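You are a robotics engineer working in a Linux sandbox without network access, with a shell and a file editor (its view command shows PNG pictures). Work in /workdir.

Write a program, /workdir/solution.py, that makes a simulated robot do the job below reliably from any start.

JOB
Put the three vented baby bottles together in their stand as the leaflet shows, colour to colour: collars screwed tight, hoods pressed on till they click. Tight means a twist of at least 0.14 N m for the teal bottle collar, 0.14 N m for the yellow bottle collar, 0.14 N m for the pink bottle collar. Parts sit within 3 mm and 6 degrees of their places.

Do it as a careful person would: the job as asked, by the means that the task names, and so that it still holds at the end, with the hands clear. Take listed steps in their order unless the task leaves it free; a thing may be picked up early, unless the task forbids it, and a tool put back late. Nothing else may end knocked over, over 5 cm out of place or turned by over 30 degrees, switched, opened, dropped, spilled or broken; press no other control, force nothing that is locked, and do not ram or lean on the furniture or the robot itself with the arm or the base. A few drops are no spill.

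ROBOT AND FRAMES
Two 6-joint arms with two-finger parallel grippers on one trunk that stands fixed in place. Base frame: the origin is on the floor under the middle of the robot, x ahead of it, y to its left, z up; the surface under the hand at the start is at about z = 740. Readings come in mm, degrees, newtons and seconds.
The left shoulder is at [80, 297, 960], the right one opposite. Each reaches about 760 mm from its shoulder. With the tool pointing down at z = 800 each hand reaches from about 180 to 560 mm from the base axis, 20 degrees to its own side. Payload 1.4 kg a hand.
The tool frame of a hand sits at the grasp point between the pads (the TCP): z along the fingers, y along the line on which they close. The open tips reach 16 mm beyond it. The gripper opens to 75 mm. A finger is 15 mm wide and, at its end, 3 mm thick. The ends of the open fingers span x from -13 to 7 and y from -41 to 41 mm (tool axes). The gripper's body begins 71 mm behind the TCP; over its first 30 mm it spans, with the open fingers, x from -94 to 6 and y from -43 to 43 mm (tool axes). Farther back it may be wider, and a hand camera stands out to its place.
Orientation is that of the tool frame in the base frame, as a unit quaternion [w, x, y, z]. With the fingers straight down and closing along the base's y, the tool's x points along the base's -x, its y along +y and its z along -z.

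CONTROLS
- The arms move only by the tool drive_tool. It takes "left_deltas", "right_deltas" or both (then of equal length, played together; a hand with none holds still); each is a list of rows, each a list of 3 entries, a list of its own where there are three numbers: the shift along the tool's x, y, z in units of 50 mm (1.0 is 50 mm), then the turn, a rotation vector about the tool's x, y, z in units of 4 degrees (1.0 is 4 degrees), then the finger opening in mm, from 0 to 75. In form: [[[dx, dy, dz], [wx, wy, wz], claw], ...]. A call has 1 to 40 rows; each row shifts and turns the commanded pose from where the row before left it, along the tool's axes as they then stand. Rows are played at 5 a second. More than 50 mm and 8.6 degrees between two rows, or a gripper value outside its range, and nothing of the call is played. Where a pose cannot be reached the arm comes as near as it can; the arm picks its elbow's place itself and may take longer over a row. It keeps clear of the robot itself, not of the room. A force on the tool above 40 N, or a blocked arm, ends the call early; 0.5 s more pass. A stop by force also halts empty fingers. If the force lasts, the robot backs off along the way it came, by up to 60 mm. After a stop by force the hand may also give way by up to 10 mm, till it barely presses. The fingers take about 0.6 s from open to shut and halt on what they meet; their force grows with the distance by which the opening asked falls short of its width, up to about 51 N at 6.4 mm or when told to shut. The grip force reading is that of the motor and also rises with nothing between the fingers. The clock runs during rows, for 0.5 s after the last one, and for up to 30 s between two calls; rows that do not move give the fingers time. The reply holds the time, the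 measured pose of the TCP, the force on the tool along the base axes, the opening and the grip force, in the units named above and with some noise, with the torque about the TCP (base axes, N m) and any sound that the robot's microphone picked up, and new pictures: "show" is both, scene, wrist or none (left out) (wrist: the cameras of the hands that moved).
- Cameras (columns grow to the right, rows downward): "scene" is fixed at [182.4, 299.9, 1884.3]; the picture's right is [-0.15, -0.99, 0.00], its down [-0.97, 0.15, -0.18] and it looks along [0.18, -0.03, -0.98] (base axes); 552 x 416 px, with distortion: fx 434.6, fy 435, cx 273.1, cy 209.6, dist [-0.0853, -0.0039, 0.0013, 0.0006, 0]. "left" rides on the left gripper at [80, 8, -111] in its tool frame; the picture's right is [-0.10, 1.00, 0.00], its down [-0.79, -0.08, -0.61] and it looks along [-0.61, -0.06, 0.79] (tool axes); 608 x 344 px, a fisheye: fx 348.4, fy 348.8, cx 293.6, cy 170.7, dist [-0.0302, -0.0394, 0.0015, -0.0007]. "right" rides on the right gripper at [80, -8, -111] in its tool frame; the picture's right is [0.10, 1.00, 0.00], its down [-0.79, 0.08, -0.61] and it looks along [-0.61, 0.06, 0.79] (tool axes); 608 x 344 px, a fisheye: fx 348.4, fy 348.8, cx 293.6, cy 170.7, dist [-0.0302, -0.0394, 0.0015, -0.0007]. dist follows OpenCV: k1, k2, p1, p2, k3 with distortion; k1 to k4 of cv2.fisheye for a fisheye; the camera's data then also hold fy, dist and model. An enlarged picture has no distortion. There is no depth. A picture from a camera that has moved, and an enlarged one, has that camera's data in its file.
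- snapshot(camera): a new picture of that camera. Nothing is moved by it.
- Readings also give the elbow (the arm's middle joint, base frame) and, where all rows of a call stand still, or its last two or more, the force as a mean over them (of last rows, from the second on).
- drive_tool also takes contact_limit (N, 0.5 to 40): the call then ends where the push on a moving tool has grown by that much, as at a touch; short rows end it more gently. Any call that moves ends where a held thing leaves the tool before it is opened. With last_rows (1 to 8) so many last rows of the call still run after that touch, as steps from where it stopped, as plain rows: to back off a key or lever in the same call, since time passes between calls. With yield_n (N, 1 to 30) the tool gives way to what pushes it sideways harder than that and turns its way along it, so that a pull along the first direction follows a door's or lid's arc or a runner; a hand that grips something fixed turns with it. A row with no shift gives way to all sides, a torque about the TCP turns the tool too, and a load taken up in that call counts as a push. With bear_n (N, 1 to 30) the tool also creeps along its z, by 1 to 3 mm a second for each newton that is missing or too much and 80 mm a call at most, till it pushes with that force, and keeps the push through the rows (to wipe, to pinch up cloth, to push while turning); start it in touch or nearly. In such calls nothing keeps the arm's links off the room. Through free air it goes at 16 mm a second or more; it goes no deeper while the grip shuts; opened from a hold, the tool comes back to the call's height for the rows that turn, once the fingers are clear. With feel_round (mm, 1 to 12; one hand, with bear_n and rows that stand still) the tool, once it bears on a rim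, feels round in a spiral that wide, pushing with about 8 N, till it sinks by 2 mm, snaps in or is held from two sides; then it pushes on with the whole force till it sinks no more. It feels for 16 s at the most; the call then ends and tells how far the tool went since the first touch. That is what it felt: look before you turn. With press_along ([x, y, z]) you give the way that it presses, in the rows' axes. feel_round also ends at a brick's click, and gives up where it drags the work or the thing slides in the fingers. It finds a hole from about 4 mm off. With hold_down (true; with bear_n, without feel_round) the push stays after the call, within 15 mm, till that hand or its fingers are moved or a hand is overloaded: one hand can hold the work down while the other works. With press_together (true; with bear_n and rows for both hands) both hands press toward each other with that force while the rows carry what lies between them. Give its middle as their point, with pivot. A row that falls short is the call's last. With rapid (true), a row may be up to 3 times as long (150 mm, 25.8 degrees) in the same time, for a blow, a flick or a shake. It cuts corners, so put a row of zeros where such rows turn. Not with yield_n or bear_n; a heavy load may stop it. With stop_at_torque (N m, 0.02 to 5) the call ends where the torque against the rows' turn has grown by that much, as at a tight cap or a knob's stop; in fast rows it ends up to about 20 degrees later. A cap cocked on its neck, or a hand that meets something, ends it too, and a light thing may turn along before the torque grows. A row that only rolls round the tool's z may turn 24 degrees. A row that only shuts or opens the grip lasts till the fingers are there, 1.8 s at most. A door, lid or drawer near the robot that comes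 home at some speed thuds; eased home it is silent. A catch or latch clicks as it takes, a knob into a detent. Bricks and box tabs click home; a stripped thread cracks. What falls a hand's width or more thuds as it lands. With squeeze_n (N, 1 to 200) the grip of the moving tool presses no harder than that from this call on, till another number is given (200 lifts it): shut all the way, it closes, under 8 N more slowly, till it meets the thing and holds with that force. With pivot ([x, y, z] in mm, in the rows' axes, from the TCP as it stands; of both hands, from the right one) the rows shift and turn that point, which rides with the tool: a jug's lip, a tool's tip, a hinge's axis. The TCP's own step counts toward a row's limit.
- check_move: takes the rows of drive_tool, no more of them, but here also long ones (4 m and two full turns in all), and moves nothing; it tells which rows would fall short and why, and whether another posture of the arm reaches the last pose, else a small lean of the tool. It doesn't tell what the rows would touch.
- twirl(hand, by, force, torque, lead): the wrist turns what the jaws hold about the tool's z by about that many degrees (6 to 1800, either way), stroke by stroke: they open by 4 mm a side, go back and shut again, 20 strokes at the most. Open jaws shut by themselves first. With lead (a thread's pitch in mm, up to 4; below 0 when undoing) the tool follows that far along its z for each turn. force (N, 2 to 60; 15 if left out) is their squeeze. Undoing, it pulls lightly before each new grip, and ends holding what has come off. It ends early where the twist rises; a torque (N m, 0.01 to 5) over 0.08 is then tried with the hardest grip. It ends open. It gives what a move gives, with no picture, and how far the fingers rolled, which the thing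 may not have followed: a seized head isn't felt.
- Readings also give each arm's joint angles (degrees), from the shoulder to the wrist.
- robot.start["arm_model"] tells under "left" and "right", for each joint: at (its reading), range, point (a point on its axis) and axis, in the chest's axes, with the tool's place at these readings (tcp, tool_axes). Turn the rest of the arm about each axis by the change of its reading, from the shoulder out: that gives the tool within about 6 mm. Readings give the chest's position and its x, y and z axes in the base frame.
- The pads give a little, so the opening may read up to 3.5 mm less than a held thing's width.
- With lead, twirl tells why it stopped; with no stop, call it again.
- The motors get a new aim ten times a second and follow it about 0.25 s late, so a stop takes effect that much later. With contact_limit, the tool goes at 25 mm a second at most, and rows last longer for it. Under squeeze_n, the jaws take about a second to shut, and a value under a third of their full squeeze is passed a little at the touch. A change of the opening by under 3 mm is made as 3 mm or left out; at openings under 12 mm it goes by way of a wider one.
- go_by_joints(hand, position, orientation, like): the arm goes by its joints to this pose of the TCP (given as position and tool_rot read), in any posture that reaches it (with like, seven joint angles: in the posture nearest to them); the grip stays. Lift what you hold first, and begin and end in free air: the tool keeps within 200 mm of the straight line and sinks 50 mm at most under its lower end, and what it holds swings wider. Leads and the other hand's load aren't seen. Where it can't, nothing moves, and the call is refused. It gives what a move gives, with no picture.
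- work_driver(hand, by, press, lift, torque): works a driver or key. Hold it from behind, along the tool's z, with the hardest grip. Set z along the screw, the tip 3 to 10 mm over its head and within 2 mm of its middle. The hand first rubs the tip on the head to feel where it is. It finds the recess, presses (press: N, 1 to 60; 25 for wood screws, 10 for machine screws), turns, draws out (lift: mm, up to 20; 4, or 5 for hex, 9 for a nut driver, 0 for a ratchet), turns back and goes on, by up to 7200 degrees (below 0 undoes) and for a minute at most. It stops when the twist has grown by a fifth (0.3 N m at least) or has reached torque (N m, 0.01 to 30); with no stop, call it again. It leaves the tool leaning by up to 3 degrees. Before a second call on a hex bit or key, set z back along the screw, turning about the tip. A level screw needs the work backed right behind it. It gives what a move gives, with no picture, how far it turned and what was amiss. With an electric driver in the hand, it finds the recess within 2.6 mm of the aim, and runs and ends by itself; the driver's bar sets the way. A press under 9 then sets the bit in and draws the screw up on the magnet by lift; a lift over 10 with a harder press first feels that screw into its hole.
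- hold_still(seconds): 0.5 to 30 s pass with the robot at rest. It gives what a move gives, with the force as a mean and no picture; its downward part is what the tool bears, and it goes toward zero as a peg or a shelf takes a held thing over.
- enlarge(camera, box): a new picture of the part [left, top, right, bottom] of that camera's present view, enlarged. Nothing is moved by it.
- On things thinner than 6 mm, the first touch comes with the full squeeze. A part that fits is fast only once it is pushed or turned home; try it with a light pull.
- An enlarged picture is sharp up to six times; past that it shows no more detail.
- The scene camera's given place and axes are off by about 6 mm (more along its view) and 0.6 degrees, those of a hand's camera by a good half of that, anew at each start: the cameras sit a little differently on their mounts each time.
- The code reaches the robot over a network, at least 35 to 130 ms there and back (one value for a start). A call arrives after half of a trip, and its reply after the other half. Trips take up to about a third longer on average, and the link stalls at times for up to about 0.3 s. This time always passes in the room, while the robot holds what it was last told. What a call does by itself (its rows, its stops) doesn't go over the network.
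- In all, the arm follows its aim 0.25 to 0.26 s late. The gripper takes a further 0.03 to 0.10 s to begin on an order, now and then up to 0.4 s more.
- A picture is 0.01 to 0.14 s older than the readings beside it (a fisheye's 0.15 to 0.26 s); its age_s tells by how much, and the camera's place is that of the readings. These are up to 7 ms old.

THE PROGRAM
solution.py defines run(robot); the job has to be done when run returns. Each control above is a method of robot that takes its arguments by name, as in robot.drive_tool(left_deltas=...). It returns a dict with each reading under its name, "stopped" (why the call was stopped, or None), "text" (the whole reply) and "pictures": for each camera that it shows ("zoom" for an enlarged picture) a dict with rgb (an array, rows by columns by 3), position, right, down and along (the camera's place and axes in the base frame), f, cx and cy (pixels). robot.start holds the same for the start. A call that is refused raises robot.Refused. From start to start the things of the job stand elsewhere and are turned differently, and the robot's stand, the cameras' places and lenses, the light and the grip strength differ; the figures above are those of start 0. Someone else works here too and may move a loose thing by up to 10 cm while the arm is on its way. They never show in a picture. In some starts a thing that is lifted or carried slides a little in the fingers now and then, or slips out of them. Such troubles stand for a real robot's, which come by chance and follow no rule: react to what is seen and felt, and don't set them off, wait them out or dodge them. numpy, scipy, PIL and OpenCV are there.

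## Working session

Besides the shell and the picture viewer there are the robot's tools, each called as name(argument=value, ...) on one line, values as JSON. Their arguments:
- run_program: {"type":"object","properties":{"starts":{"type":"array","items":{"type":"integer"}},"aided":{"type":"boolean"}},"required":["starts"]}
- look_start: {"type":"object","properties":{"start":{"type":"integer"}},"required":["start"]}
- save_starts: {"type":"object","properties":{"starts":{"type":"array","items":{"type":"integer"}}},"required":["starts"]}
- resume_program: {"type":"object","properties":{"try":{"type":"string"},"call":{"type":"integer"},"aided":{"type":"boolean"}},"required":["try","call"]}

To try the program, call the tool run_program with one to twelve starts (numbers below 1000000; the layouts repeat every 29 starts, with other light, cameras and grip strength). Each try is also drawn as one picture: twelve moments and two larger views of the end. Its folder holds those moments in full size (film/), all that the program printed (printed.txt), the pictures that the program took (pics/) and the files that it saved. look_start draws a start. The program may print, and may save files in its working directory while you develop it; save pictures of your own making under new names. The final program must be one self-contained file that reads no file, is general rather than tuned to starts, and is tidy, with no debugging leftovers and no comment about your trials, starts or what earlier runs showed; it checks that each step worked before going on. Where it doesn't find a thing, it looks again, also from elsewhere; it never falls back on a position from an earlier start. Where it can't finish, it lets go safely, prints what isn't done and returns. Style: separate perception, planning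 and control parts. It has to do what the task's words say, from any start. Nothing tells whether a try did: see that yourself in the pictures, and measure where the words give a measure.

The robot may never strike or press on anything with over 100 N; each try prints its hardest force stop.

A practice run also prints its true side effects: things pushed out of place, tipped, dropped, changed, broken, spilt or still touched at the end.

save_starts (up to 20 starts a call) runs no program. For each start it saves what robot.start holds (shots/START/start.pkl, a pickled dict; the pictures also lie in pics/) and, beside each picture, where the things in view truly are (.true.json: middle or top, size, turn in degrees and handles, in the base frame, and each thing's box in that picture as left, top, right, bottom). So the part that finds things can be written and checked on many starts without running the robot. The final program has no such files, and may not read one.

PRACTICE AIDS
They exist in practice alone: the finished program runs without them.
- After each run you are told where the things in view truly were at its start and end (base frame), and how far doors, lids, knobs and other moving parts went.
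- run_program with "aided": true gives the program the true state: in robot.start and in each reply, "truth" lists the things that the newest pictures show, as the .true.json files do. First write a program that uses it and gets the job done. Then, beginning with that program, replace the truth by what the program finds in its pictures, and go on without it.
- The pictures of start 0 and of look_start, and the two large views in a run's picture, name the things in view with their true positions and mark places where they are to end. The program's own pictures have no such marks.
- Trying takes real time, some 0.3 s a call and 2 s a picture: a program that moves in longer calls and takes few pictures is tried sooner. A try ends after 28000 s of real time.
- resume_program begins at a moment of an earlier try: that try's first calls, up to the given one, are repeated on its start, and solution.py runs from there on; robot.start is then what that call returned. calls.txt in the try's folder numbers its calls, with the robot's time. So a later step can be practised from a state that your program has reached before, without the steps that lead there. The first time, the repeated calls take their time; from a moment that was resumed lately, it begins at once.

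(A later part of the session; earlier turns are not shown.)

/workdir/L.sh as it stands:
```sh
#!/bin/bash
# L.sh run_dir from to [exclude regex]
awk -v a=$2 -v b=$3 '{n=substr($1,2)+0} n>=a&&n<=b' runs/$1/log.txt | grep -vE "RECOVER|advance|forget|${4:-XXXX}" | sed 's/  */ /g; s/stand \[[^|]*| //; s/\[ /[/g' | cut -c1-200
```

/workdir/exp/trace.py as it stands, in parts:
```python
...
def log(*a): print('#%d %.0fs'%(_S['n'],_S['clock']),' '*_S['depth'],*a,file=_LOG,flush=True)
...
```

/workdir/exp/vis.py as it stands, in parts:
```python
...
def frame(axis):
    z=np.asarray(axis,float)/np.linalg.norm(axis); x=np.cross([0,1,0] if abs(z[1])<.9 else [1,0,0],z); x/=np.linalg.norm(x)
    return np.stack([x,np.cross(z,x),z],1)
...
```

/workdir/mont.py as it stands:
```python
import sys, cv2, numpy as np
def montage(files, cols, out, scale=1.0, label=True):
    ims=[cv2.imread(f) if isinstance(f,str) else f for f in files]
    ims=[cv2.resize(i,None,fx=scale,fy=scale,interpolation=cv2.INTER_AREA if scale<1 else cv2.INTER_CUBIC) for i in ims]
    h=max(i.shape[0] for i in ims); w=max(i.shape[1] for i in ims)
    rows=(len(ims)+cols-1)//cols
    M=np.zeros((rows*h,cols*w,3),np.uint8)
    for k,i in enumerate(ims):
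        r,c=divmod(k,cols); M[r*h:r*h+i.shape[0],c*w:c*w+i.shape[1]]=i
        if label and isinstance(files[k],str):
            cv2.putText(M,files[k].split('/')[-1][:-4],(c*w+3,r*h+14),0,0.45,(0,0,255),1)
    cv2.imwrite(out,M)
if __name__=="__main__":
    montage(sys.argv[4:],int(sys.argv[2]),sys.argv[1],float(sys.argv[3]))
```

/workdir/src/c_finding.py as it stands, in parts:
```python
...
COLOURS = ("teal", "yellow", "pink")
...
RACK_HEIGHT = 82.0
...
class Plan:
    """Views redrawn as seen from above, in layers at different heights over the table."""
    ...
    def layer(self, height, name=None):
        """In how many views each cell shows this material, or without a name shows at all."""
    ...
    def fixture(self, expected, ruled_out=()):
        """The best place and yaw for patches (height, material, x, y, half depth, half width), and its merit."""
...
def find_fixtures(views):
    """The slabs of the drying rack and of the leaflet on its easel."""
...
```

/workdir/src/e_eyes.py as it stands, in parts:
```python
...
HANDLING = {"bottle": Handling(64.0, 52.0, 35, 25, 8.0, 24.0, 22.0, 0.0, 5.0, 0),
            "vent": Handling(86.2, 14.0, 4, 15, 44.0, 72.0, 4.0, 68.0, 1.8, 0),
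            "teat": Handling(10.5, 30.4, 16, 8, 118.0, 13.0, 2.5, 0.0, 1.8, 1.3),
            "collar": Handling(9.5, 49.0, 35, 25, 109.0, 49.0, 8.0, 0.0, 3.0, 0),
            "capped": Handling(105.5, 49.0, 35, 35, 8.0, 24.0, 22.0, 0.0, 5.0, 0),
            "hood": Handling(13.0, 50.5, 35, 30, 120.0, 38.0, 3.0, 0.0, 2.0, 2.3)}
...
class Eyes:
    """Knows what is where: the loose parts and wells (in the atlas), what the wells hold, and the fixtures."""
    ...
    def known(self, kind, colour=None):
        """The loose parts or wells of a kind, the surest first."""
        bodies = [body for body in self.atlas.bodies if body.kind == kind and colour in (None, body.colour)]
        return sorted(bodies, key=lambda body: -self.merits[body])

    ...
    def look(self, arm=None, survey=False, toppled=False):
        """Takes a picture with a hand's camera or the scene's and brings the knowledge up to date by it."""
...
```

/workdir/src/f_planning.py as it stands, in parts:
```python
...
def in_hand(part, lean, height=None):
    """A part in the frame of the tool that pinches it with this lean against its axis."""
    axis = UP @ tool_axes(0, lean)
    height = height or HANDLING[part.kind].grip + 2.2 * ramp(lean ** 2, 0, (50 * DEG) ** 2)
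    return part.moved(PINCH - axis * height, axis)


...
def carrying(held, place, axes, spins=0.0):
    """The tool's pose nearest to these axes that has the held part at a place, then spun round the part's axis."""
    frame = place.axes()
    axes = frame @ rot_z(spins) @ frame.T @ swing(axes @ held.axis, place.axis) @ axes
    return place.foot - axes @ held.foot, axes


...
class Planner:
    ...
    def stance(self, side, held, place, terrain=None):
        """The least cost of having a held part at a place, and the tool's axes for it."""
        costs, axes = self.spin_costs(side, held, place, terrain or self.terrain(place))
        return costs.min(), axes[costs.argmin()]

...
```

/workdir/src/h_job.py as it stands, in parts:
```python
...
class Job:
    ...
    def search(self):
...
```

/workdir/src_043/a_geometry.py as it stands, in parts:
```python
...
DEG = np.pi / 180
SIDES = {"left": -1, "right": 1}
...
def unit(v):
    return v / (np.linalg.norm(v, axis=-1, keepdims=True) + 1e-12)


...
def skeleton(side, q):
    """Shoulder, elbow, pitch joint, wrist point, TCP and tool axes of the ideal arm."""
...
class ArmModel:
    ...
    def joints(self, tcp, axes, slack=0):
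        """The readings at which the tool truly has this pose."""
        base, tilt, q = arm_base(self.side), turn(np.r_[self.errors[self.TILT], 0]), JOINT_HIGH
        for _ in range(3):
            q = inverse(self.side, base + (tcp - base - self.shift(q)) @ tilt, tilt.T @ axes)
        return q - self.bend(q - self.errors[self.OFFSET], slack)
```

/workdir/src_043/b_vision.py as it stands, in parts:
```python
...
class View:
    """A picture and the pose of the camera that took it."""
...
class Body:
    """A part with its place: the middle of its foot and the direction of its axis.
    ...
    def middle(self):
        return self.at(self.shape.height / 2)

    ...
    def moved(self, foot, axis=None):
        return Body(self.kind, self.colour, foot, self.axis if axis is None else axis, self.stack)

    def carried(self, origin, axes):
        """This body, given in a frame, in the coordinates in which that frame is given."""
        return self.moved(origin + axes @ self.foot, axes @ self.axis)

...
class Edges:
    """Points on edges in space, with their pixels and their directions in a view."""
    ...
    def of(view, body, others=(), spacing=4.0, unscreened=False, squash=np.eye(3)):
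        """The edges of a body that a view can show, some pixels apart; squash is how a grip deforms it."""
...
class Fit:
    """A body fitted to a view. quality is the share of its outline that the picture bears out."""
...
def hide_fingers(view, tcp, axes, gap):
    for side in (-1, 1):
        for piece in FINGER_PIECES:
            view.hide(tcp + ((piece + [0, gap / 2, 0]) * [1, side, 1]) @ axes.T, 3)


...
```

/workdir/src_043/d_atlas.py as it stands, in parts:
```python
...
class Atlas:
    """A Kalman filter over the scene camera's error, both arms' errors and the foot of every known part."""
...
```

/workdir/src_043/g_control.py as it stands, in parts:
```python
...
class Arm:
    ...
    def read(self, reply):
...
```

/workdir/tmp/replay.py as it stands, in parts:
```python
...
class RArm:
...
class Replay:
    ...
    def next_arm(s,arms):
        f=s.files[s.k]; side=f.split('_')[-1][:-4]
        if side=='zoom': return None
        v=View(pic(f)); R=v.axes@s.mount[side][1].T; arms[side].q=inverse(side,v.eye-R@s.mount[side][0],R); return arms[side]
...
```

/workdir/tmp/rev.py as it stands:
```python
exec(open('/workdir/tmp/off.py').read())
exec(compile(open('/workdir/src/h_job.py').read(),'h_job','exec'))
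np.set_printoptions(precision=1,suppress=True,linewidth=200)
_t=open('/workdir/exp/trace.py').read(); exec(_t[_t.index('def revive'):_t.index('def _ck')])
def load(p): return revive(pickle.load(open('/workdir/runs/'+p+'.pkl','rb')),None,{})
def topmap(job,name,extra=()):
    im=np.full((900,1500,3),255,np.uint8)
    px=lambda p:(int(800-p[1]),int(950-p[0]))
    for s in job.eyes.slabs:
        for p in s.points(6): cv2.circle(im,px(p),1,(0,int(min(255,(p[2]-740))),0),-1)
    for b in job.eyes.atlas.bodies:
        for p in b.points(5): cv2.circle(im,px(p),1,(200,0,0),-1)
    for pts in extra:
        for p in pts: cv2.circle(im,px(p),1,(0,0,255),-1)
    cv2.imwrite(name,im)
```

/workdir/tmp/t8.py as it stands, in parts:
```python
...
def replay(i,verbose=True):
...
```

View /workdir/tmp/m.jpg

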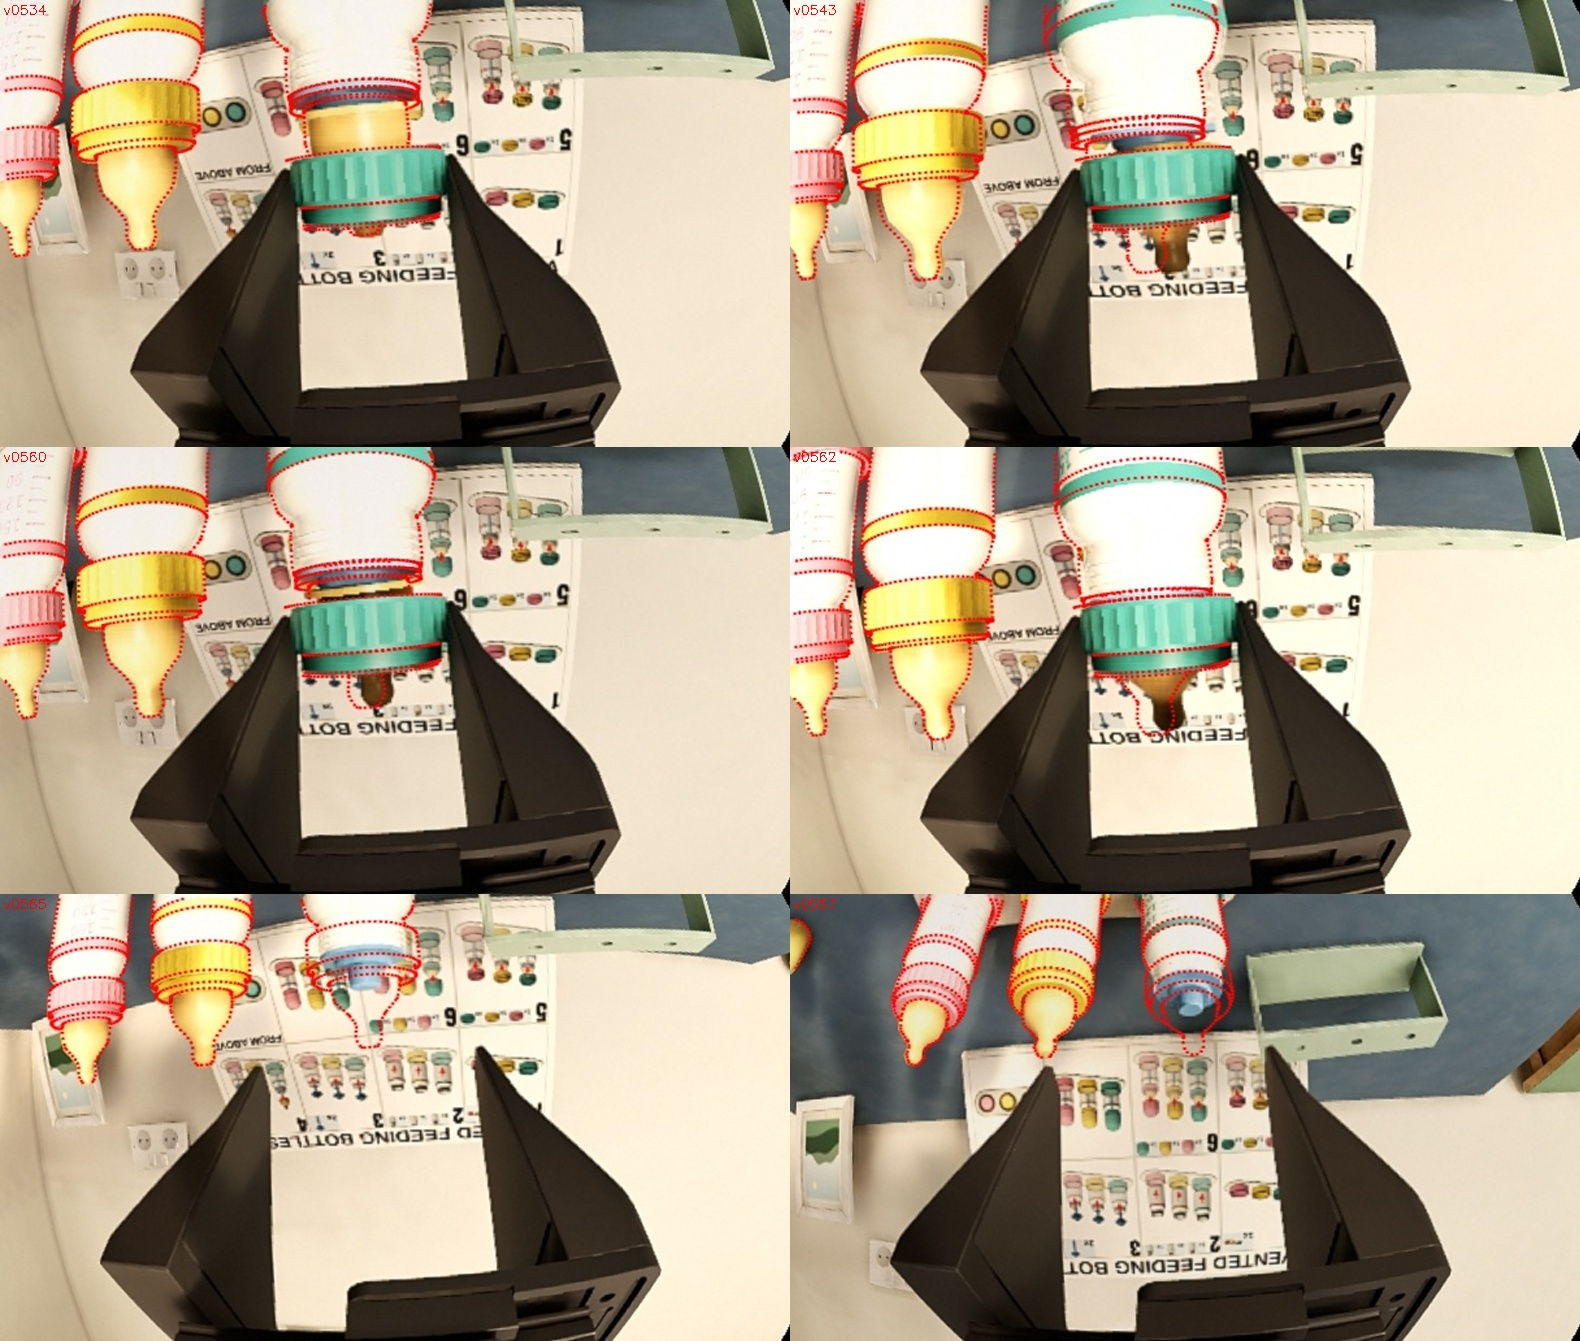

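```bash
cd /workdir && cat > tmp/x1.py <<'EOF'
import re,glob,numpy as np,collections
R=collections.defaultdict(list)
for f in sorted(glob.glob('runs/04[0-4]_start*/log.txt')+glob.glob('runs/039_start*/log.txt')):
    cur=[]
    for l in list(open(f))+['INSERT']:
        if 'INSERT' in l or 'lowered' in l:
            if cur and len(cur)>=2:
                k,lean,e=cur[-2]; R[k].append((lean,*e,f.split('/')[1],n0))
            cur=[] if 'INSERT' in l else None
        m=re.search(r'#(\d+).*sight (\w+) lean (\d+).*ERR \[(.*?)\]',l)
        if m and cur is not None: cur.append((m[2],int(m[3]),[float(x) for x in m[4].split()])); n0=m[1]
for k,v in R.items():
    A=np.array([x[:4] for x in v],float)
    for lo,hi in ((0,12),(12,25),(25,36),(36,46),(46,70)):
        a=A[(A[:,0]>=lo)&(A[:,0]<hi)]
        if len(a): print(k,lo,hi,len(a),'mean',a[:,1:].mean(0).round(1),'std',a[:,1:].std(0).round(1),'out:',np.sort(a[:,1]).tolist() if lo>=36 else (a[:,1].min(),a[:,1].max()))
EOF
python3 tmp/x1.py; cat > tmp/x2.py <<'EOF'
exec(open('/workdir/tmp/rev.py').read())
def sight(p):
    D=pickle.load(open('/workdir/runs/'+p+'.pkl','rb')); v=View(D['pic']); v.eye,v.axes=D['eye'],D['axes']; hide_fingers(v,*D['pose'],D['gap'])
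    col=D['a']['name'].split()[0]; col=col if col in COLOURS else None
    B=lambda fa:Body(D['kind'],col,*fa).carried(*D['pose'])
    D['v'],D['b0'],D['b1']=v,B(D['before']),B(D['after'])
    D['others']=[Body(k,None,D['well']+f) for k,f in D['stack']]
    h=D['b1']; mid=D['seat']+np.array(D['a']['centre'])-D['b']['centre']+[0,0,62-HANDLING[h.kind].seat]
    D['true']=h.moved(mid-h.axis*h.shape.height/2); return D
if __name__=='__main__':
  ims=[]
  for n in (518,525,534):
    D=sight('044_start89/s%04d'%n); v=D['v']
    for name in ('b1','true'):
        b=D[name]; out=unit((b.middle()-v.eye))
        if name=='true': b=Fit(v,D['b1'].moved(D['b1'].foot+6*out),D['others'],(1,1,2),4*DEG).body
        for sp in (1,5):
            f=Fit(v,b,D['others'],(sp,sp,sp),4*DEG); print(n,name,sp,'q%.2f n%d'%(f.quality,f.count),(f.body.foot-D['true'].foot)@out)
        im=cv2.resize(v.rgb[...,::-1],None,fx=4,fy=4,interpolation=cv2.INTER_CUBIC); e=Edges.of(v,b,D['others'])
        for u,o in zip(e.pixels,e.outline): cv2.circle(im,tuple(np.round((u+.5)*4-.5).astype(int)),2,(0,0,255) if o else (255,0,0),-1)
        ims.append(im[380:780,800:1480])
  cv2.imwrite('/workdir/tmp/m.jpg',np.vstack([np.hstack(ims[k:k+2]) for k in (0,2,4)]))
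EOF
python3 tmp/x2.py
```

```text
vent 0 12 2 mean [-1.2  0.3  0.6] std [0.5 0.2 0.4] out: (np.float64(-1.6), np.float64(-0.7))
vent 12 25 42 mean [-0.6  0.   0.5] std [1.2 0.4 0.7] out: (np.float64(-3.0), np.float64(2.1))
vent 25 36 24 mean [-0.4 -0.6  1.6] std [1.4 2.3 5.2] out: (np.float64(-4.3), np.float64(3.3))
vent 36 46 16 mean [-0.4  0.   0.1] std [1.2 0.5 0.4] out: [-1.6, -1.6, -1.2, -1.1, -1.0, -0.9, -0.9, -0.8, -0.8, -0.4, -0.4, -0.4, -0.0, 0.9, 1.3, 3.1]
vent 46 70 6 mean [ 0.8  0.  -0.4] std [1.7 0.3 0.2] out: [-1.5, -0.8, -0.0, 1.0, 2.5, 3.3]
teat 0 12 4 mean [-0.3  0.4  0.8] std [0.7 0.4 1. ] out: (np.float64(-0.8), np.float64(0.9))
teat 12 25 39 mean [ 0.  -0.1 -0.6] std [0.6 0.4 0.4] out: (np.float64(-1.4), np.float64(1.4))
teat 25 36 20 mean [-0.6 -0.1 -0.5] std [0.7 0.4 0.4] out: (np.float64(-1.8), np.float64(0.6))
teat 36 46 9 mean [-0.4  0.1 -0.8] std [0.7 0.3 0.4] out: [-1.7, -1.5, -0.6, -0.6, -0.3, -0.1, 0.1, 0.3, 0.5]
teat 46 70 5 mean [-1.  -0.2 -0.6] std [0.7 0.4 0.5] out: [-1.8, -1.7, -1.1, -0.3, -0.2]
collar 0 12 3 mean [ 0.6  0.2 -1. ] std [0.5 0.2 0.2] out: (np.float64(0.1), np.float64(1.2))
collar 12 25 35 mean [ 0.2 -0.  -0.4] std [0.7 0.4 0.5] out: (np.float64(-1.2), np.float64(1.2))
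collar 25 36 16 mean [-0.4 -0.1 -0.1] std [0.4 0.4 0.4] out: (np.float64(-0.9), np.float64(0.7))
collar 36 46 10 mean [-0.8  0.1  0.2] std [0.5 0.4 0.3] out: [-1.5, -1.4, -1.3, -1.0, -0.9, -0.8, -0.5, -0.2, -0.2, 0.1]
collar 46 70 9 mean [-1.8 -0.2  0.2] std [1.7 0.5 0.5] out: [-6.1, -2.3, -2.0, -1.9, -1.2, -1.0, -0.6, -0.5, -0.5]
hood 0 12 2 mean [-1.5 -0.1  1.4] std [0.3 1.  0.5] out: (np.float64(-1.8), np.float64(-1.2))
hood 12 25 22 mean [-0.3 -0.2 -0.6] std [0.6 0.5 0.6] out: (np.float64(-1.6), np.float64(0.7))
hood 25 36 21 mean [-0.5  0.1 -0.7] std [0.6 0.4 0.5] out: (np.float64(-1.9), np.float64(0.6))
hood 36 46 21 mean [-0.4 -0.  -0.7] std [1.2 0.4 0.7] out: [-2.3, -2.1, -1.8, -1.7, -1.6, -0.9, -0.8, -0.8, -0.7, -0.6, -0.6, -0.6, -0.1, -0.1, 0.2, 0.2, 0.3, 0.5, 0.6, 0.9, 2.9]
hood 46 70 3 mean [-0.4 -0.3 -0.9] std [0.8 0.2 0.3] out: [-1.5, -0.2, 0.5]
518 b1 1 q0.82 n103 -3.8840587465919048
518 b1 5 q0.75 n102 -1.966865906290095
518 true 1 q0.83 n102 0.363626143986497
518 true 5 q0.82 n103 -0.15380023701606088
525 b1 1 q0.88 n94 -4.032006067054975
525 b1 5 q0.90 n92 -2.1082639671972205
525 true 1 q0.92 n93 -1.5840504599191696
525 true 5 q0.91 n91 -1.9545168872130827
534 b1 1 q0.89 n125 -3.455735259883933
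534 b1 5 q0.91 n127 -1.8872159425728217
534 true 1 q0.91 n127 -1.3794353154423862
534 true 5 q0.91 n127 -1.6825271186370947
```

View /workdir/tmp/m.jpg

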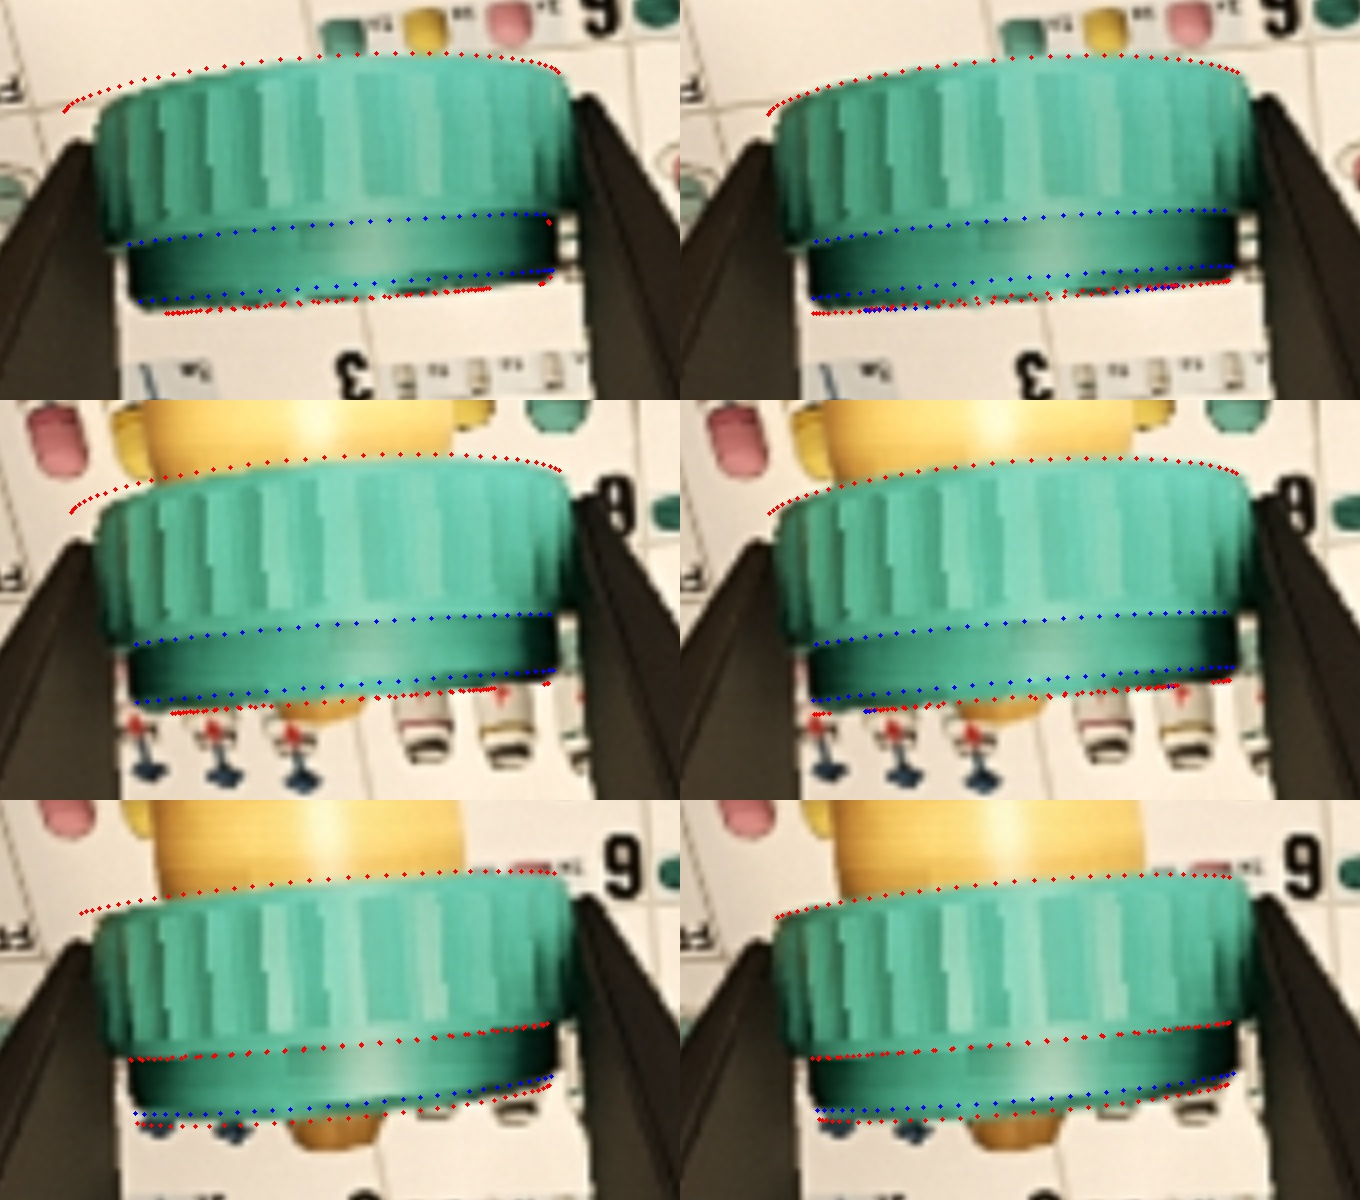

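```bash
cd /workdir && cat > tmp/x3.py <<'EOF'
import re,glob,numpy as np,collections
for f in sorted(glob.glob('runs/04[0-4]_start*/log.txt')+glob.glob('runs/039_start*/log.txt')):
    seq=[];last=None;n=0
    for l in list(open(f))+['PICK']:
        if re.search('INSERT|PICK|RUN_DOWN|>>>',l):
            if seq and not (len(seq)==1 and seq[0].startswith('T')): print(f.split('/')[1][:3],f.split('/')[1][9:],n,kind,lean,' | '.join(seq),l.split('>>>')[1].strip()[13:50] if '>>>' in l else '')
            seq=[]; n=l.split()[0]
        m=re.search(r'sight (\w+) lean (\d+) est \[(.*?)\](.*ERR \[(.*?)\])?',l)
        if m: kind,lean=m[1],m[2]; last=' '.join(m[3].split())+(' e%s'%m[5].split()[0] if m[5] else '')
        if 'lowered' in l: seq.append(('T ' if 'True' in l else 'F ')+last)
EOF
python3 tmp/x3.py
```

```text
039 14 #231 teat 23 F 1.6 -0.6 3.2 e-1.1 | F 1.4 -0.5 3. e-1.5 | T 0.5 -0. 0.6 e-1.2 
039 16 #720 hood 39 F -1.2 -0.3 -1.2 e-0.3 | T -0.7 -0.3 -1.1 e0.1 tles are put together.
039 18 #545 collar 67 F 0.1 -0.3 6.5 e-1.6 | F 1.4 0.4 8.8 e-2.2 | F 0.4 0.4 7. e-2.6 | T -2.5 -0.4 -1. e-2.2 
039 5 #234 teat 43 F 0.5 -1.3 3.2 e-1.9 | T -0.1 -0.2 3.1 e-1.7  there is no way to take the teat whe
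039 6 #162 vent 6 F 0.9 -0.9 5.9 e-8. | F -0.4 -0.6 4.6 e-2.4 | F 1.1 -0.3 4.8 e-4. | T -1.8 -0.3 1.8 e0. 
040 10 #272 vent 79 F -0.6 -0.4 3.7 e2.3 | F -2. -0.6 4.2 e1.2 | F -1.2 1.3 4.1 e1.8 | F -1.7 -0.3 4.4 e0.5  the vent doesn't sit right.
040 10 #740 hood 41 F 1.4 0.9 4.4 e-1.9 | T -0.1 -0.4 3.3 e-1.6 
040 12 #464 collar 23 F 1.5 0.6 9.2 e-0.2 | T -0.1 0.5 -0.5 e0.2 
040 12 #657 hood 10 F -3.7 -1. 1.3 e-1.2 | F -1.1 0.7 4.1 e-0.8 | T -0.8 0.2 2. e-1.7 tles are put together.
040 5 #424 collar 11 F -0.1 -0.2 3.9 e1. | T -0. 0.6 -0.1 e1.4 
040 5 #531 collar 51 F 5.7 0.3 11. e0.5 | T -0.8 -0.6 0.3 e-1.5 
040 6 #140 vent 13 F 0.9 -0.2 4.4 e-3.5 | F 4.8 -0.1 0.2 e2. | T -0.1 -0. 1. e-1.5 
040 7 #244 teat 31 F -0.6 -0.3 0.4 e-0.1 | T -1. 0.2 -0.3 e0.5 
040 7 #484 collar 52 F 0.3 -0.8 5.7 e-0.6 | T -1.3 -0.2 -0.4 e-2. 
041 6 #184 vent 3 F -1.1 0. 4.3 e-6.7 | F 3.2 -0.1 1.6 e-4.7 | F 7.5 0. 6.4 e7.3  the way leads out of reach.
043 19 #40 bottle 59 F 1. 0.5 22.3 | T 0.2 0.1 0.1 
044 119 #140 vent 42 F -0.2 -0.4 1.9 e5.5 | F -0.1 0.2 1.1 e2.5 | T 0.5 -0.4 -0.3 e2.1 
044 119 #282 collar 36 F 2.8 0.5 9.8 e-0.5 | T -1.2 -0. 0.3 e-0.2 
044 119 #538 collar 58 F 1.2 0.6 10.6 e-1.6 | F 1.5 0.2 8.8 e-1.8 | F 1. 0.7 7.7 e-1.5 | T -1.3 0.2 -0.2 e-1.3 
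044 149 #264 collar 25 F -0.2 0.2 6.3 e-2.4 | T -1.1 0.3 0.4 e-2.3 
044 149 #591 hood 47 F 1. 0.5 4.5 e-2.3 | T 1.5 0.4 3.2 e-1.8 
044 181 #140 vent 27 F 13.2 -0.5 24.6 e10.2 | F -1.3 1.5 15. e-5.4 | F 5.5 -0.3 17.1 e-0.6 | F 4.4 -0.4 16.7 e-1.1  the vent doesn't sit right.
044 19 #44 bottle 59 F 1.3 0.2 22.9 | T 0.2 0.2 0.2 
044 19 #419 collar 40 F 0.9 0. 9. e-1.2 | T -0.4 -0.1 0. e-1. 
044 212 #512 collar 45 F 0.7 0.5 10.5 e-1.4 | T -1.3 0.3 0.2 e-1.8 
044 59 #430 collar 21 F -0.1 -0.6 9.8 e-0.5 | T -0.7 0.3 -0.1 e-0.6 
044 89 #295 collar 41 F -0.5 0.2 2.2 e-1.2 | F -1.7 0.3 4. e-2.3 | F 3.5 -0.8 9.3 e-2.6 | F -2.1 0.2 3.7 e-1.7 
044 89 #514 collar 58 F 9. 3.1 24.3 e-7.1 | F 6.7 4.1 14.9 e-4.8 | F 10.1 3.2 15.5 e-3.9 | F 0.4 1. 8.4 e-6.  the teal collar doesn't sit right.
```

```bash
cd /workdir && grep -h SURVEY runs/044_start*/log.txt runs/043_start*/log.txt | sed 's/.*slabs//; s/shift.*//' ; grep -h "note teal collar" runs/044_start89/log.txt | cut -c1-110; ./L.sh 044_start89 695 720 onseat; cat > tmp/x4.py <<'EOF'
exec(open('/workdir/tmp/replay.py').read())
run='044_start89'; J=load(run+'/ck0601'); ims=[]
for s in J.eyes.slabs: print(s.frame.ravel())
EOF
python3 tmp/x4.py; cd runs/044_start89;  python3 ../../mont.py ../../tmp/m.jpg 2 1.0 v0586.jpg v0590.jpg v0588.jpg v0592.jpg
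```

```text
 [array([564., 462., 822.]), array([794.7, 219.3, 870. ])] 
 [array([495., 495., 822.]), array([746.9, 219.1, 870. ])] 
 [array([471., 372., 822.]), array([686.4,  75.4, 870. ])] 
 [array([447., 498., 822.]), array([728.7, 210.3, 870. ])] 
 [array([615., 315., 822.]), array([833.4,  27.4, 870. ])] 
 [array([567., 432., 822.]), array([777., 102., 870.])] 
 [array([459., 366., 822.]), array([656.7, 129.3, 870. ])] 
 [array([606., 492., 822.]), array([ 866.7, -423.3,  870. ])] 
 [array([549., 573., 822.]), array([743.7, 318.3, 870. ])] 
 [array([588., 411., 822.]), array([779.4,  56.6, 870. ])] 
 [array([528., 399., 822.]), array([705.,  81., 870.])] 
 [array([471., 372., 822.]), array([686.4,  75.4, 870. ])] 
 [array([618., 444., 822.]), array([800.7, 185.7, 870. ])] 
 [array([615., 315., 822.]), array([833.4,  27.4, 870. ])] 
 [array([516., 429., 822.]), array([721.9, 150.5, 870. ])] 
#500 1066s   note teal collar@[ 629.3 -106.8  739.9] (0.8372092843055725,)
#586 1234s   note teal collar@[782.5 245.7 764.6] ax[-0.4 57.3 -0.1] (0.6389089822769165,)
#590 1250s   note teal collar@[820.5 255.  763.9] ax[-10.2  56.3   3.7] (0.6896451711654663,)
#608 1310s   note teal collar@[810.1 214.8 765.8] ax[20.5 53.  -7.1] (0.699999988079071,)
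#610 1320s   note teal collar@[810.  275.1 764.5] ax[  7.4 -56.8   0.3] (0.7674073576927185,)
#627 1358s   note teal collar@[817.6 270.9 764.1] ax[  4.5 -57.1   2.7] (0.6699060797691345,)
#638 1381s   note teal collar@[782.9 245.8 764.6] ax[-0.7 57.3 -0.1] (0.6635196805000305,)
#682 1498s   note teal collar@[819.6 286.4 765.2] ax[ 14.9 -55.2  -3.6] (0.6857143044471741,)
#686 1509s   note teal collar@[809.2 274.3 764.6] ax[  6.3 -57.    0.1] (0.6332658529281616,)
#688 1515s   note teal collar@[813.5 242.2 764.8] ax[-0.1 57.3 -1.3] (0.6703659892082214,)
#693 1532s   note teal collar@[308.  339.6 760.1] (0.7142857313156128,)
#738 1661s   note teal collar@[367.5  71.1 764.6] ax[ -0.  -57.3   0. ] (3,)
#742 1671s   note teal collar@[367.1  50.6 765.5] ax[ 27.4 -50.   -5.4] (0.7784430384635925,)
#751 1697s   note teal collar@[373.9  51.3 765.4] ax[-27.1 -50.3  -4.6] (0.746835470199585,)
#758 1708s   note teal collar@[371.1  41.3 760.1] (0.7446808218955994,)
#783 1771s   note teal collar@[371.3  41.2 760.1] (0.8046455979347229,)
#823 1878s   note teal collar@[371.2  41.3 760.1] (0.7659574747085571,)
#848 1942s   note teal collar@[371.1  41.4 760.1] (0.7659574747085571,)
#848 1942s   note teal collar@[783.  245.8 764.6] ax[-0.3 57.3  0. ] (0.6289836168289185,)
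#850 1952s   note teal collar@[368.   40.7 764.9] ax[30.  48.8 -2.1] (0.7058823704719543,)
#852 1958s   note teal collar@[363.1  43.8 765.4] ax[57.1 -0.3 -4.8] (0.7090908885002136,)
#852 1958s   note teal collar@[818.7 254.9 764. ] ax[-9.8 56.3  3.4] (0.6960920095443726,)
#854 1964s   note teal collar@[366.9  50.8 764.6] ax[ 26.9 -50.6  -0.3] (0.7222222089767456,)
#854 1964s   note teal collar@[805.  244.2 764.3] ax[ 2.5 57.2  1.6] (0.6619201898574829,)
#861 1986s   note teal collar@[372.4  48.8 763.9] ax[-30.3 -48.5   3.9] (0.6825374960899353,)
#887 2057s   note teal collar@[370.9  41.4 760.1] (0.6997852921485901,)
#912 2122s   note teal collar@[371.1  41.3 760.1] (0.7232633829116821,)
#918 2141s   note teal collar@[804.4 255.9 763.6] ax[-8.3 56.4  5.9] (0.6977817416191101,)
#699 1550s searched; missing [teal collar]
#699 1550s PICK Move(42 left teal collar@[308.1 339.6 760.1] lean150 teal collar@[370. 70. 764.6] ax[-0. -57.3 0. ])
#705 1573s locate teal collar q0.58 n105 d [-0.3 0.2 0.7] 
#706 1576s [drive_tool] ['the left forearm leant on something, up to 19 N']
#707 1578s [drive_tool] ['the left forearm leant on something, up to 19 N']
#708 1582s [drive_tool] ['the left forearm leant on something, up to 23 N', 'stopped in row 10 (left hand): the arm was blocked (forearm on something outside); the commanded pose is now the measured o
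#708 1582s >>> Trying again: stopped in row 10 (left hand): the arm was blocked (forearm on something outside); the commanded pose is now the measured one.
#709 1583s [drive_tool] ['the left forearm leant on something, up to 6 N']
#711 1586s PICK Move(42 left teal collar@[308.6 343.4 760.1] lean150 teal collar@[370. 70. 764.6] ax[-0. -57.3 0. ])
#716 1604s locate teal collar q0.56 n110 d [-0.2 0.2 1.2] 
#717 1607s [drive_tool] ['the left forearm leant on something, up to 23 N', 'stopped in row 11 (left hand): the arm was blocked (forearm on something outside); the commanded pose is now the measured o
#717 1607s >>> Trying again: stopped in row 11 (left hand): the arm was blocked (forearm on something outside); the commanded pose is now the measured one.
#720 1612s PICK Move(50 left teal collar@[308.5 343.4 760.2] lean150 teal collar@[370. 70. 764.6] ax[-0. -57.3 0. ])Traceback (most recent call last):
  File "/workdir/tmp/x4.py", line 2, in <module>
    run='044_start89'; J=load(run+'/ck0601'); ims=[]
                         ~~~~^^^^^^^^^^^^^^^
  File "<string>", line 5, in load
FileNotFoundError: [Errno 2] No such file or directory: '/workdir/runs/044_start89/ck0601.pkl'
```

View /workdir/tmp/m.jpg

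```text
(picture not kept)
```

```bash
cd /workdir && cat > tmp/x5.py <<'EOF'
exec(open('/workdir/tmp/replay.py').read())
import os
os.makedirs('tmp/views',exist_ok=True)
runs=sys.argv[1:]
for run in runs:
    i=int(run.split('start')[1])
    if os.path.exists(f'tmp/views/{i}.pkl'): continue
    R=Replay.__new__(Replay); R.i=i
    R.files=[f for f in sorted(glob.glob(f'/workdir/runs/{run}/pics/*.png'),key=lambda f:int(f.split('/')[-1].split('_')[0])) if '/000_' not in f]; R.k=0
    R0=Replay(run); R0.start=dict(R0.start,pictures=dict(R0.start['pictures'],scene=pickle.load(open(f'runs/{run}/start.pkl','rb'))['pictures']['scene']))
    at=Atlas(); arms={s:RArm(s,at.models[s]) for s in SIDES}; E=Eyes(R0,arms,at)
    views=[E.look(survey=True)]; E.slabs=sum(find_fixtures(views),[])
    for k in range(10): views.append(E.look(R0.next_arm(arms),survey=True))
    for v in views: v._slopes=v._palette=v.lab=None
    pickle.dump([vars(v) for v in views],open(f'tmp/views/{i}.pkl','wb')); print(run,len(E.atlas.bodies),flush=True)
EOF
(timeout 560 python3 tmp/x5.py 044_start89 044_start59 044_start119 044_start149 044_start181 044_start212 044_start15 044_start19 040_start5 040_start7 040_start8 039_start14 &  timeout 560 python3 tmp/x5.py 043_start0 043_start6 043_start10 043_start13 043_start17 040_start9 040_start11 040_start12 039_start16 039_start18 039_start4; wait)
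```

```text
043_start0 18
044_start89 19
043_start6 18
044_start59 17
043_start10 18
044_start119 18
043_start13 18
044_start149 18
043_start17 18
044_start181 18
040_start9 19
044_start212 18
044_start15 18
040_start11 18
040_start12 17
044_start19 18
039_start16 18
040_start5 18
040_start7 18
039_start18 18
039_start4 18
040_start8 19
039_start14 18
```

```bash
cd /workdir && cat > tmp/x6.py <<'EOF'
exec(open('/workdir/tmp/rev.py').read())
import os
def views_of(i):
    out=[]
    for d in pickle.load(open(f'/workdir/tmp/views/{i}.pkl','rb')):
        v=View.__new__(View); vars(v).update(d); v.lab=cv2.cvtColor(v.rgb.astype(np.float32)/255,cv2.COLOR_RGB2Lab); out.append(v)
    return out
IDS=sorted(int(f[:-4]) for f in os.listdir('/workdir/tmp/views'))
if __name__=='__main__':
  face = [(0, "paper", 14, 0, 14, 205), (0, "table", -10, 0, 10, 205), (120, "paper", 66, 0, 20, 205)]
  ends = [patch for s in (-1, 1) for patch in ((0, "table", 16, s * 198, 14, 12), (40, "table", 30, s * 198, 14, 12),(0, "paper", 8, s * 230, 8, 15))]
  for i in IDS:
    V=views_of(i); plan=Plan(V); m,xy,yaw=plan.fixture(face,ends); mf=plan.fixture(face)
    r=plan.fixture([(RACK_HEIGHT, "green", 0, 0, 25, 89), (3, "green", 0, 0, 39, 90)])
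    print(i,'leaflet %.2f'%m,xy,'%.0f'%(yaw/DEG),'| face only %.2f'%mf[0],mf[1],'| rack %.2f'%r[0],r[1],'%.0f'%(r[2]/DEG),flush=True)
    if i==89:
        n=plan.layer(0)+1e-3; im=np.dstack([plan.layer(0,'table')/n,plan.layer(0,'paper')/n,plan.layer(120,'paper')/(plan.layer(120)+1e-3)])
        cv2.imwrite('/workdir/tmp/m.jpg',cv2.resize((im[::-1,::-1]*255).astype(np.uint8),None,fx=2.5,fy=2.5))
EOF
timeout 550 python3 tmp/x6.py
```

```text
0 leaflet 0.54 [672. 312.] 5 | face only 0.63 [672. 297.] | rack 0.47 [549. 573.] -20
4 leaflet 0.49 [684. 195.] 2 | face only 0.53 [681. 198.] | rack 0.58 [501. 480.] 0
5 leaflet 0.54 [582. 153.] 2 | face only 0.72 [585. 144.] | rack 0.85 [507. 423.] 0
6 leaflet 0.52 [651. 138.] 10 | face only 0.60 [651. 132.] | rack 0.72 [516. 429.] 0
7 leaflet 0.53 [666. 195.] 5 | face only 0.60 [666. 183.] | rack 0.83 [456. 486.] -2
8 leaflet 0.57 [705. 183.] -10 | face only 0.61 [705. 186.] | rack 0.78 [552. 429.] -10
9 leaflet 0.59 [705.  75.] 0 | face only 0.67 [705.  75.] | rack 0.72 [573. 411.] 0
10 leaflet 0.52 [708.  66.] -7 | face only 0.56 [708.  66.] | rack 0.49 [588. 411.] 7
11 leaflet 0.40 [702.  36.] 5 | face only 0.44 [702.  42.] | rack 0.55 [525. 480.] 0
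12 leaflet 0.53 [645.  78.] -5 | face only 0.65 [645.  72.] | rack 0.66 [588. 411.] -5
13 leaflet 0.51 [633.  78.] 2 | face only 0.58 [630.  87.] | rack 0.82 [528. 399.] 20
14 leaflet 0.49 [660. 135.] 0 | face only 0.55 [660. 132.] | rack 0.62 [519. 423.] 0
15 leaflet 0.64 [615.  66.] 7 | face only 0.71 [618.  54.] | rack 0.84 [471. 372.] 0
16 leaflet 0.36 [642.  42.] 0 | face only 0.53 [642.  18.] | rack 0.65 [492. 309.] 12
17 leaflet 0.34 [729. 192.] -5 | face only 0.48 [729. 210.] | rack 0.84 [615. 444.] -7
18 leaflet 0.39 [729. 267.] -5 | face only 0.51 [726. 258.] | rack 0.21 [612. 468.] 0
19 leaflet 0.53 [762.  18.] 7 | face only 0.55 [762.   9.] | rack 0.87 [615. 315.] 0
59 leaflet 0.34 [585. 123.] 5 | face only 0.39 [585. 120.] | rack 0.77 [462. 366.] 0
89 leaflet 0.18 [ 792. -417.] -7 | face only 0.29 [720. 285.] | rack 0.75 [606. 492.] 12
119 leaflet 0.57 [723. 210.] 5 | face only 0.62 [720. 216.] | rack 0.41 [564. 462.] 0
149 leaflet 0.62 [675. 216.] 2 | face only 0.70 [675. 210.] | rack 0.78 [495. 495.] 0
181 leaflet 0.44 [657. 204.] 5 | face only 0.49 [660. 192.] | rack 0.71 [447. 498.] -2
212 leaflet 0.55 [705. 102.] 0 | face only 0.61 [705. 102.] | rack 0.36 [567. 432.] 0
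```

View /workdir/tmp/m.jpg

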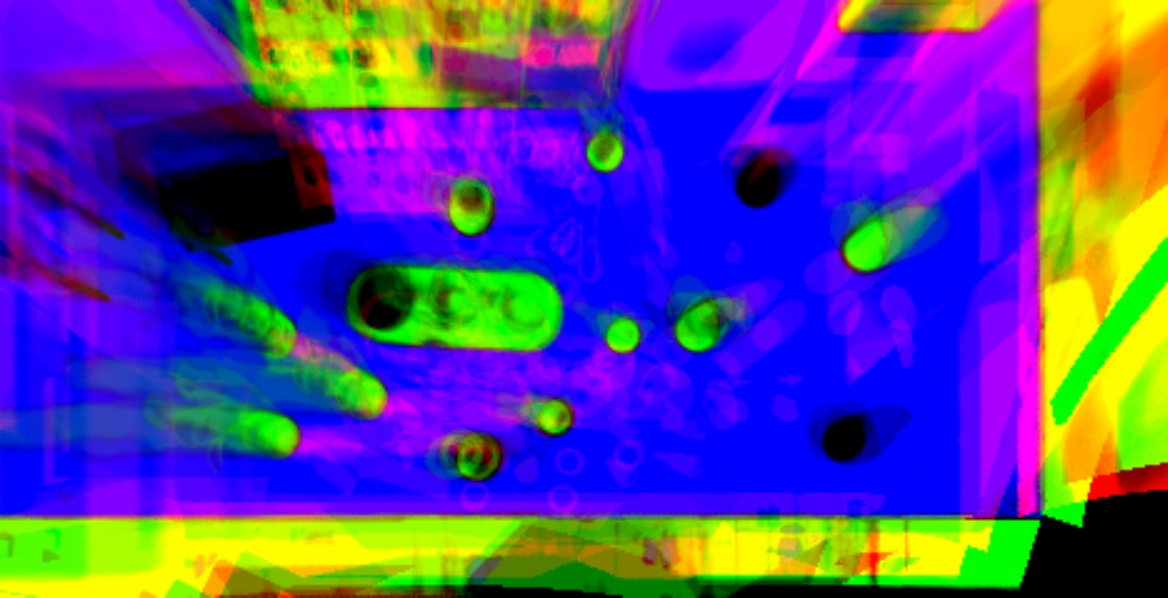

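```bash
cd /workdir && awk '$1>=700 && $1<=709' runs/044_start89/trim.txt; grep -h "leant\|blocked" runs/0[34]*/log.txt | cut -c1-120 | sort | uniq -c | head; cat > tmp/x7.py <<'EOF'
exec(open('/workdir/tmp/rev.py').read())
J=load('044_start89/ck0709') if 0 else None
import os
print(sorted(f for f in os.listdir('runs/044_start89') if f.startswith('ck07')))
J=load('044_start89/ck0711'); P=J.planner; c=J.eyes.known('collar','teal')[0]; print(c.foot,c.axis)
h=in_hand(c,150*DEG,9.5); cost,axes=P.stance('left',h,c); tcp,axes=carrying(h,c,axes); q=J.rig.arms['left'].model.joints(tcp,axes); print(cost,q/DEG)
for n,p in zip('shoulder elbow pitch wrist tcp'.split(),skeleton('left',q)): print(n,p)
print([w.foot for w in J.eyes.known('well')])
EOF
python3 tmp/x7.py; cd runs/044_start89;  python3 ../../mont.py ../../tmp/m.jpg 2 1.0 v0705.jpg v0716.jpg
```

```text
700 right -0.3 -0.19 -0.29 0.09 0.01 0.1 1 1 1 1 1 1 -1.29 -0.74 0.88 0.05 -0.01 -0.03 -12.0 -35.0 130.0 70.0 0.0 0.0
701 left -0.04 -0.28 0.03 0.12 0.07 -0.2 1 1 1 1 1 1 1.65 0.23 -1.75 0.07 -0.04 -0.02 6.0 -11.0 125.0 61.0 2.0 -4.0
704 left 0.1 -0.03 -0.7 0.0 0.17 0.38 1 1 1 1 1 1 2.11 0.51 -1.47 0.03 -0.01 -0.03 -17.0 36.0 107.0 58.0 -17.0 38.0
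707 left -1.55 -6.05 -3.01 -2.88 0.02 -0.0 1 1 1 1 0 0 1.65 -0.15 -1.25 0.03 -0.07 -0.06 -14.0 38.0 111.0 41.0 -19.0 43.0
      1 #1087 2110s   [drive_tool] ['stops so far: 6', 'stopped in row 4 (right hand): the arm was blocked; the commanded pose i
      1 #1087 2110s  >>> Trying again: stopped in row 4 (right hand): the arm was blocked; the commanded pose is now the measure
      1 #1398 2711s   [drive_tool] ['stops so far: 7', 'stopped in row 4 (right hand): the arm was blocked; the commanded pose i
      1 #1398 2711s  >>> Trying again: stopped in row 4 (right hand): the arm was blocked; the commanded pose is now the measure
      1 #1428 2766s   [drive_tool] ['stops so far: 8', 'stopped in row 4 (right hand): the arm was blocked; the commanded pose i
      1 #1428 2766s  >>> Trying again: stopped in row 4 (right hand): the arm was blocked; the commanded pose is now the measure
      1 #1487 2876s   [drive_tool] ['stops so far: 9', 'stopped in row 4 (right hand): the arm was blocked; the commanded pose i
      1 #1487 2876s  >>> Trying again: stopped in row 4 (right hand): the arm was blocked; the commanded pose is now the measure
      1 #674 1305s   [drive_tool] ['heard: snap', 'stops so far: 1', 'stopped in row 4 (right hand): the arm was blocked; the co
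      1 #674 1305s  >>> Trying again: stopped in row 4 (right hand): the arm was blocked; the commanded pose is now the measured
['ck0711.pkl', 'ck0720.pkl', 'ck0738.pkl', 'ck0745.pkl', 'ck0770.pkl', 'ck0787.pkl']
[308.6 343.4 760.1] [-0. -0. -1.]
0.6139251626575466 [-12.2  41.9 117.   40.3 -19.1  42.7]
shoulder [ 79.5 295.8 960. ]
elbow [ 251.9  258.5 1156.5]
pitch [392.6 228.  949.4]
wrist [368.8 233.2 879.5]
tcp [309.  330.7 751.1]
[array([474. , 174.8, 740.1]), array([479.8, 254.9, 740. ]), array([486.1, 334.5, 739.8])]
```

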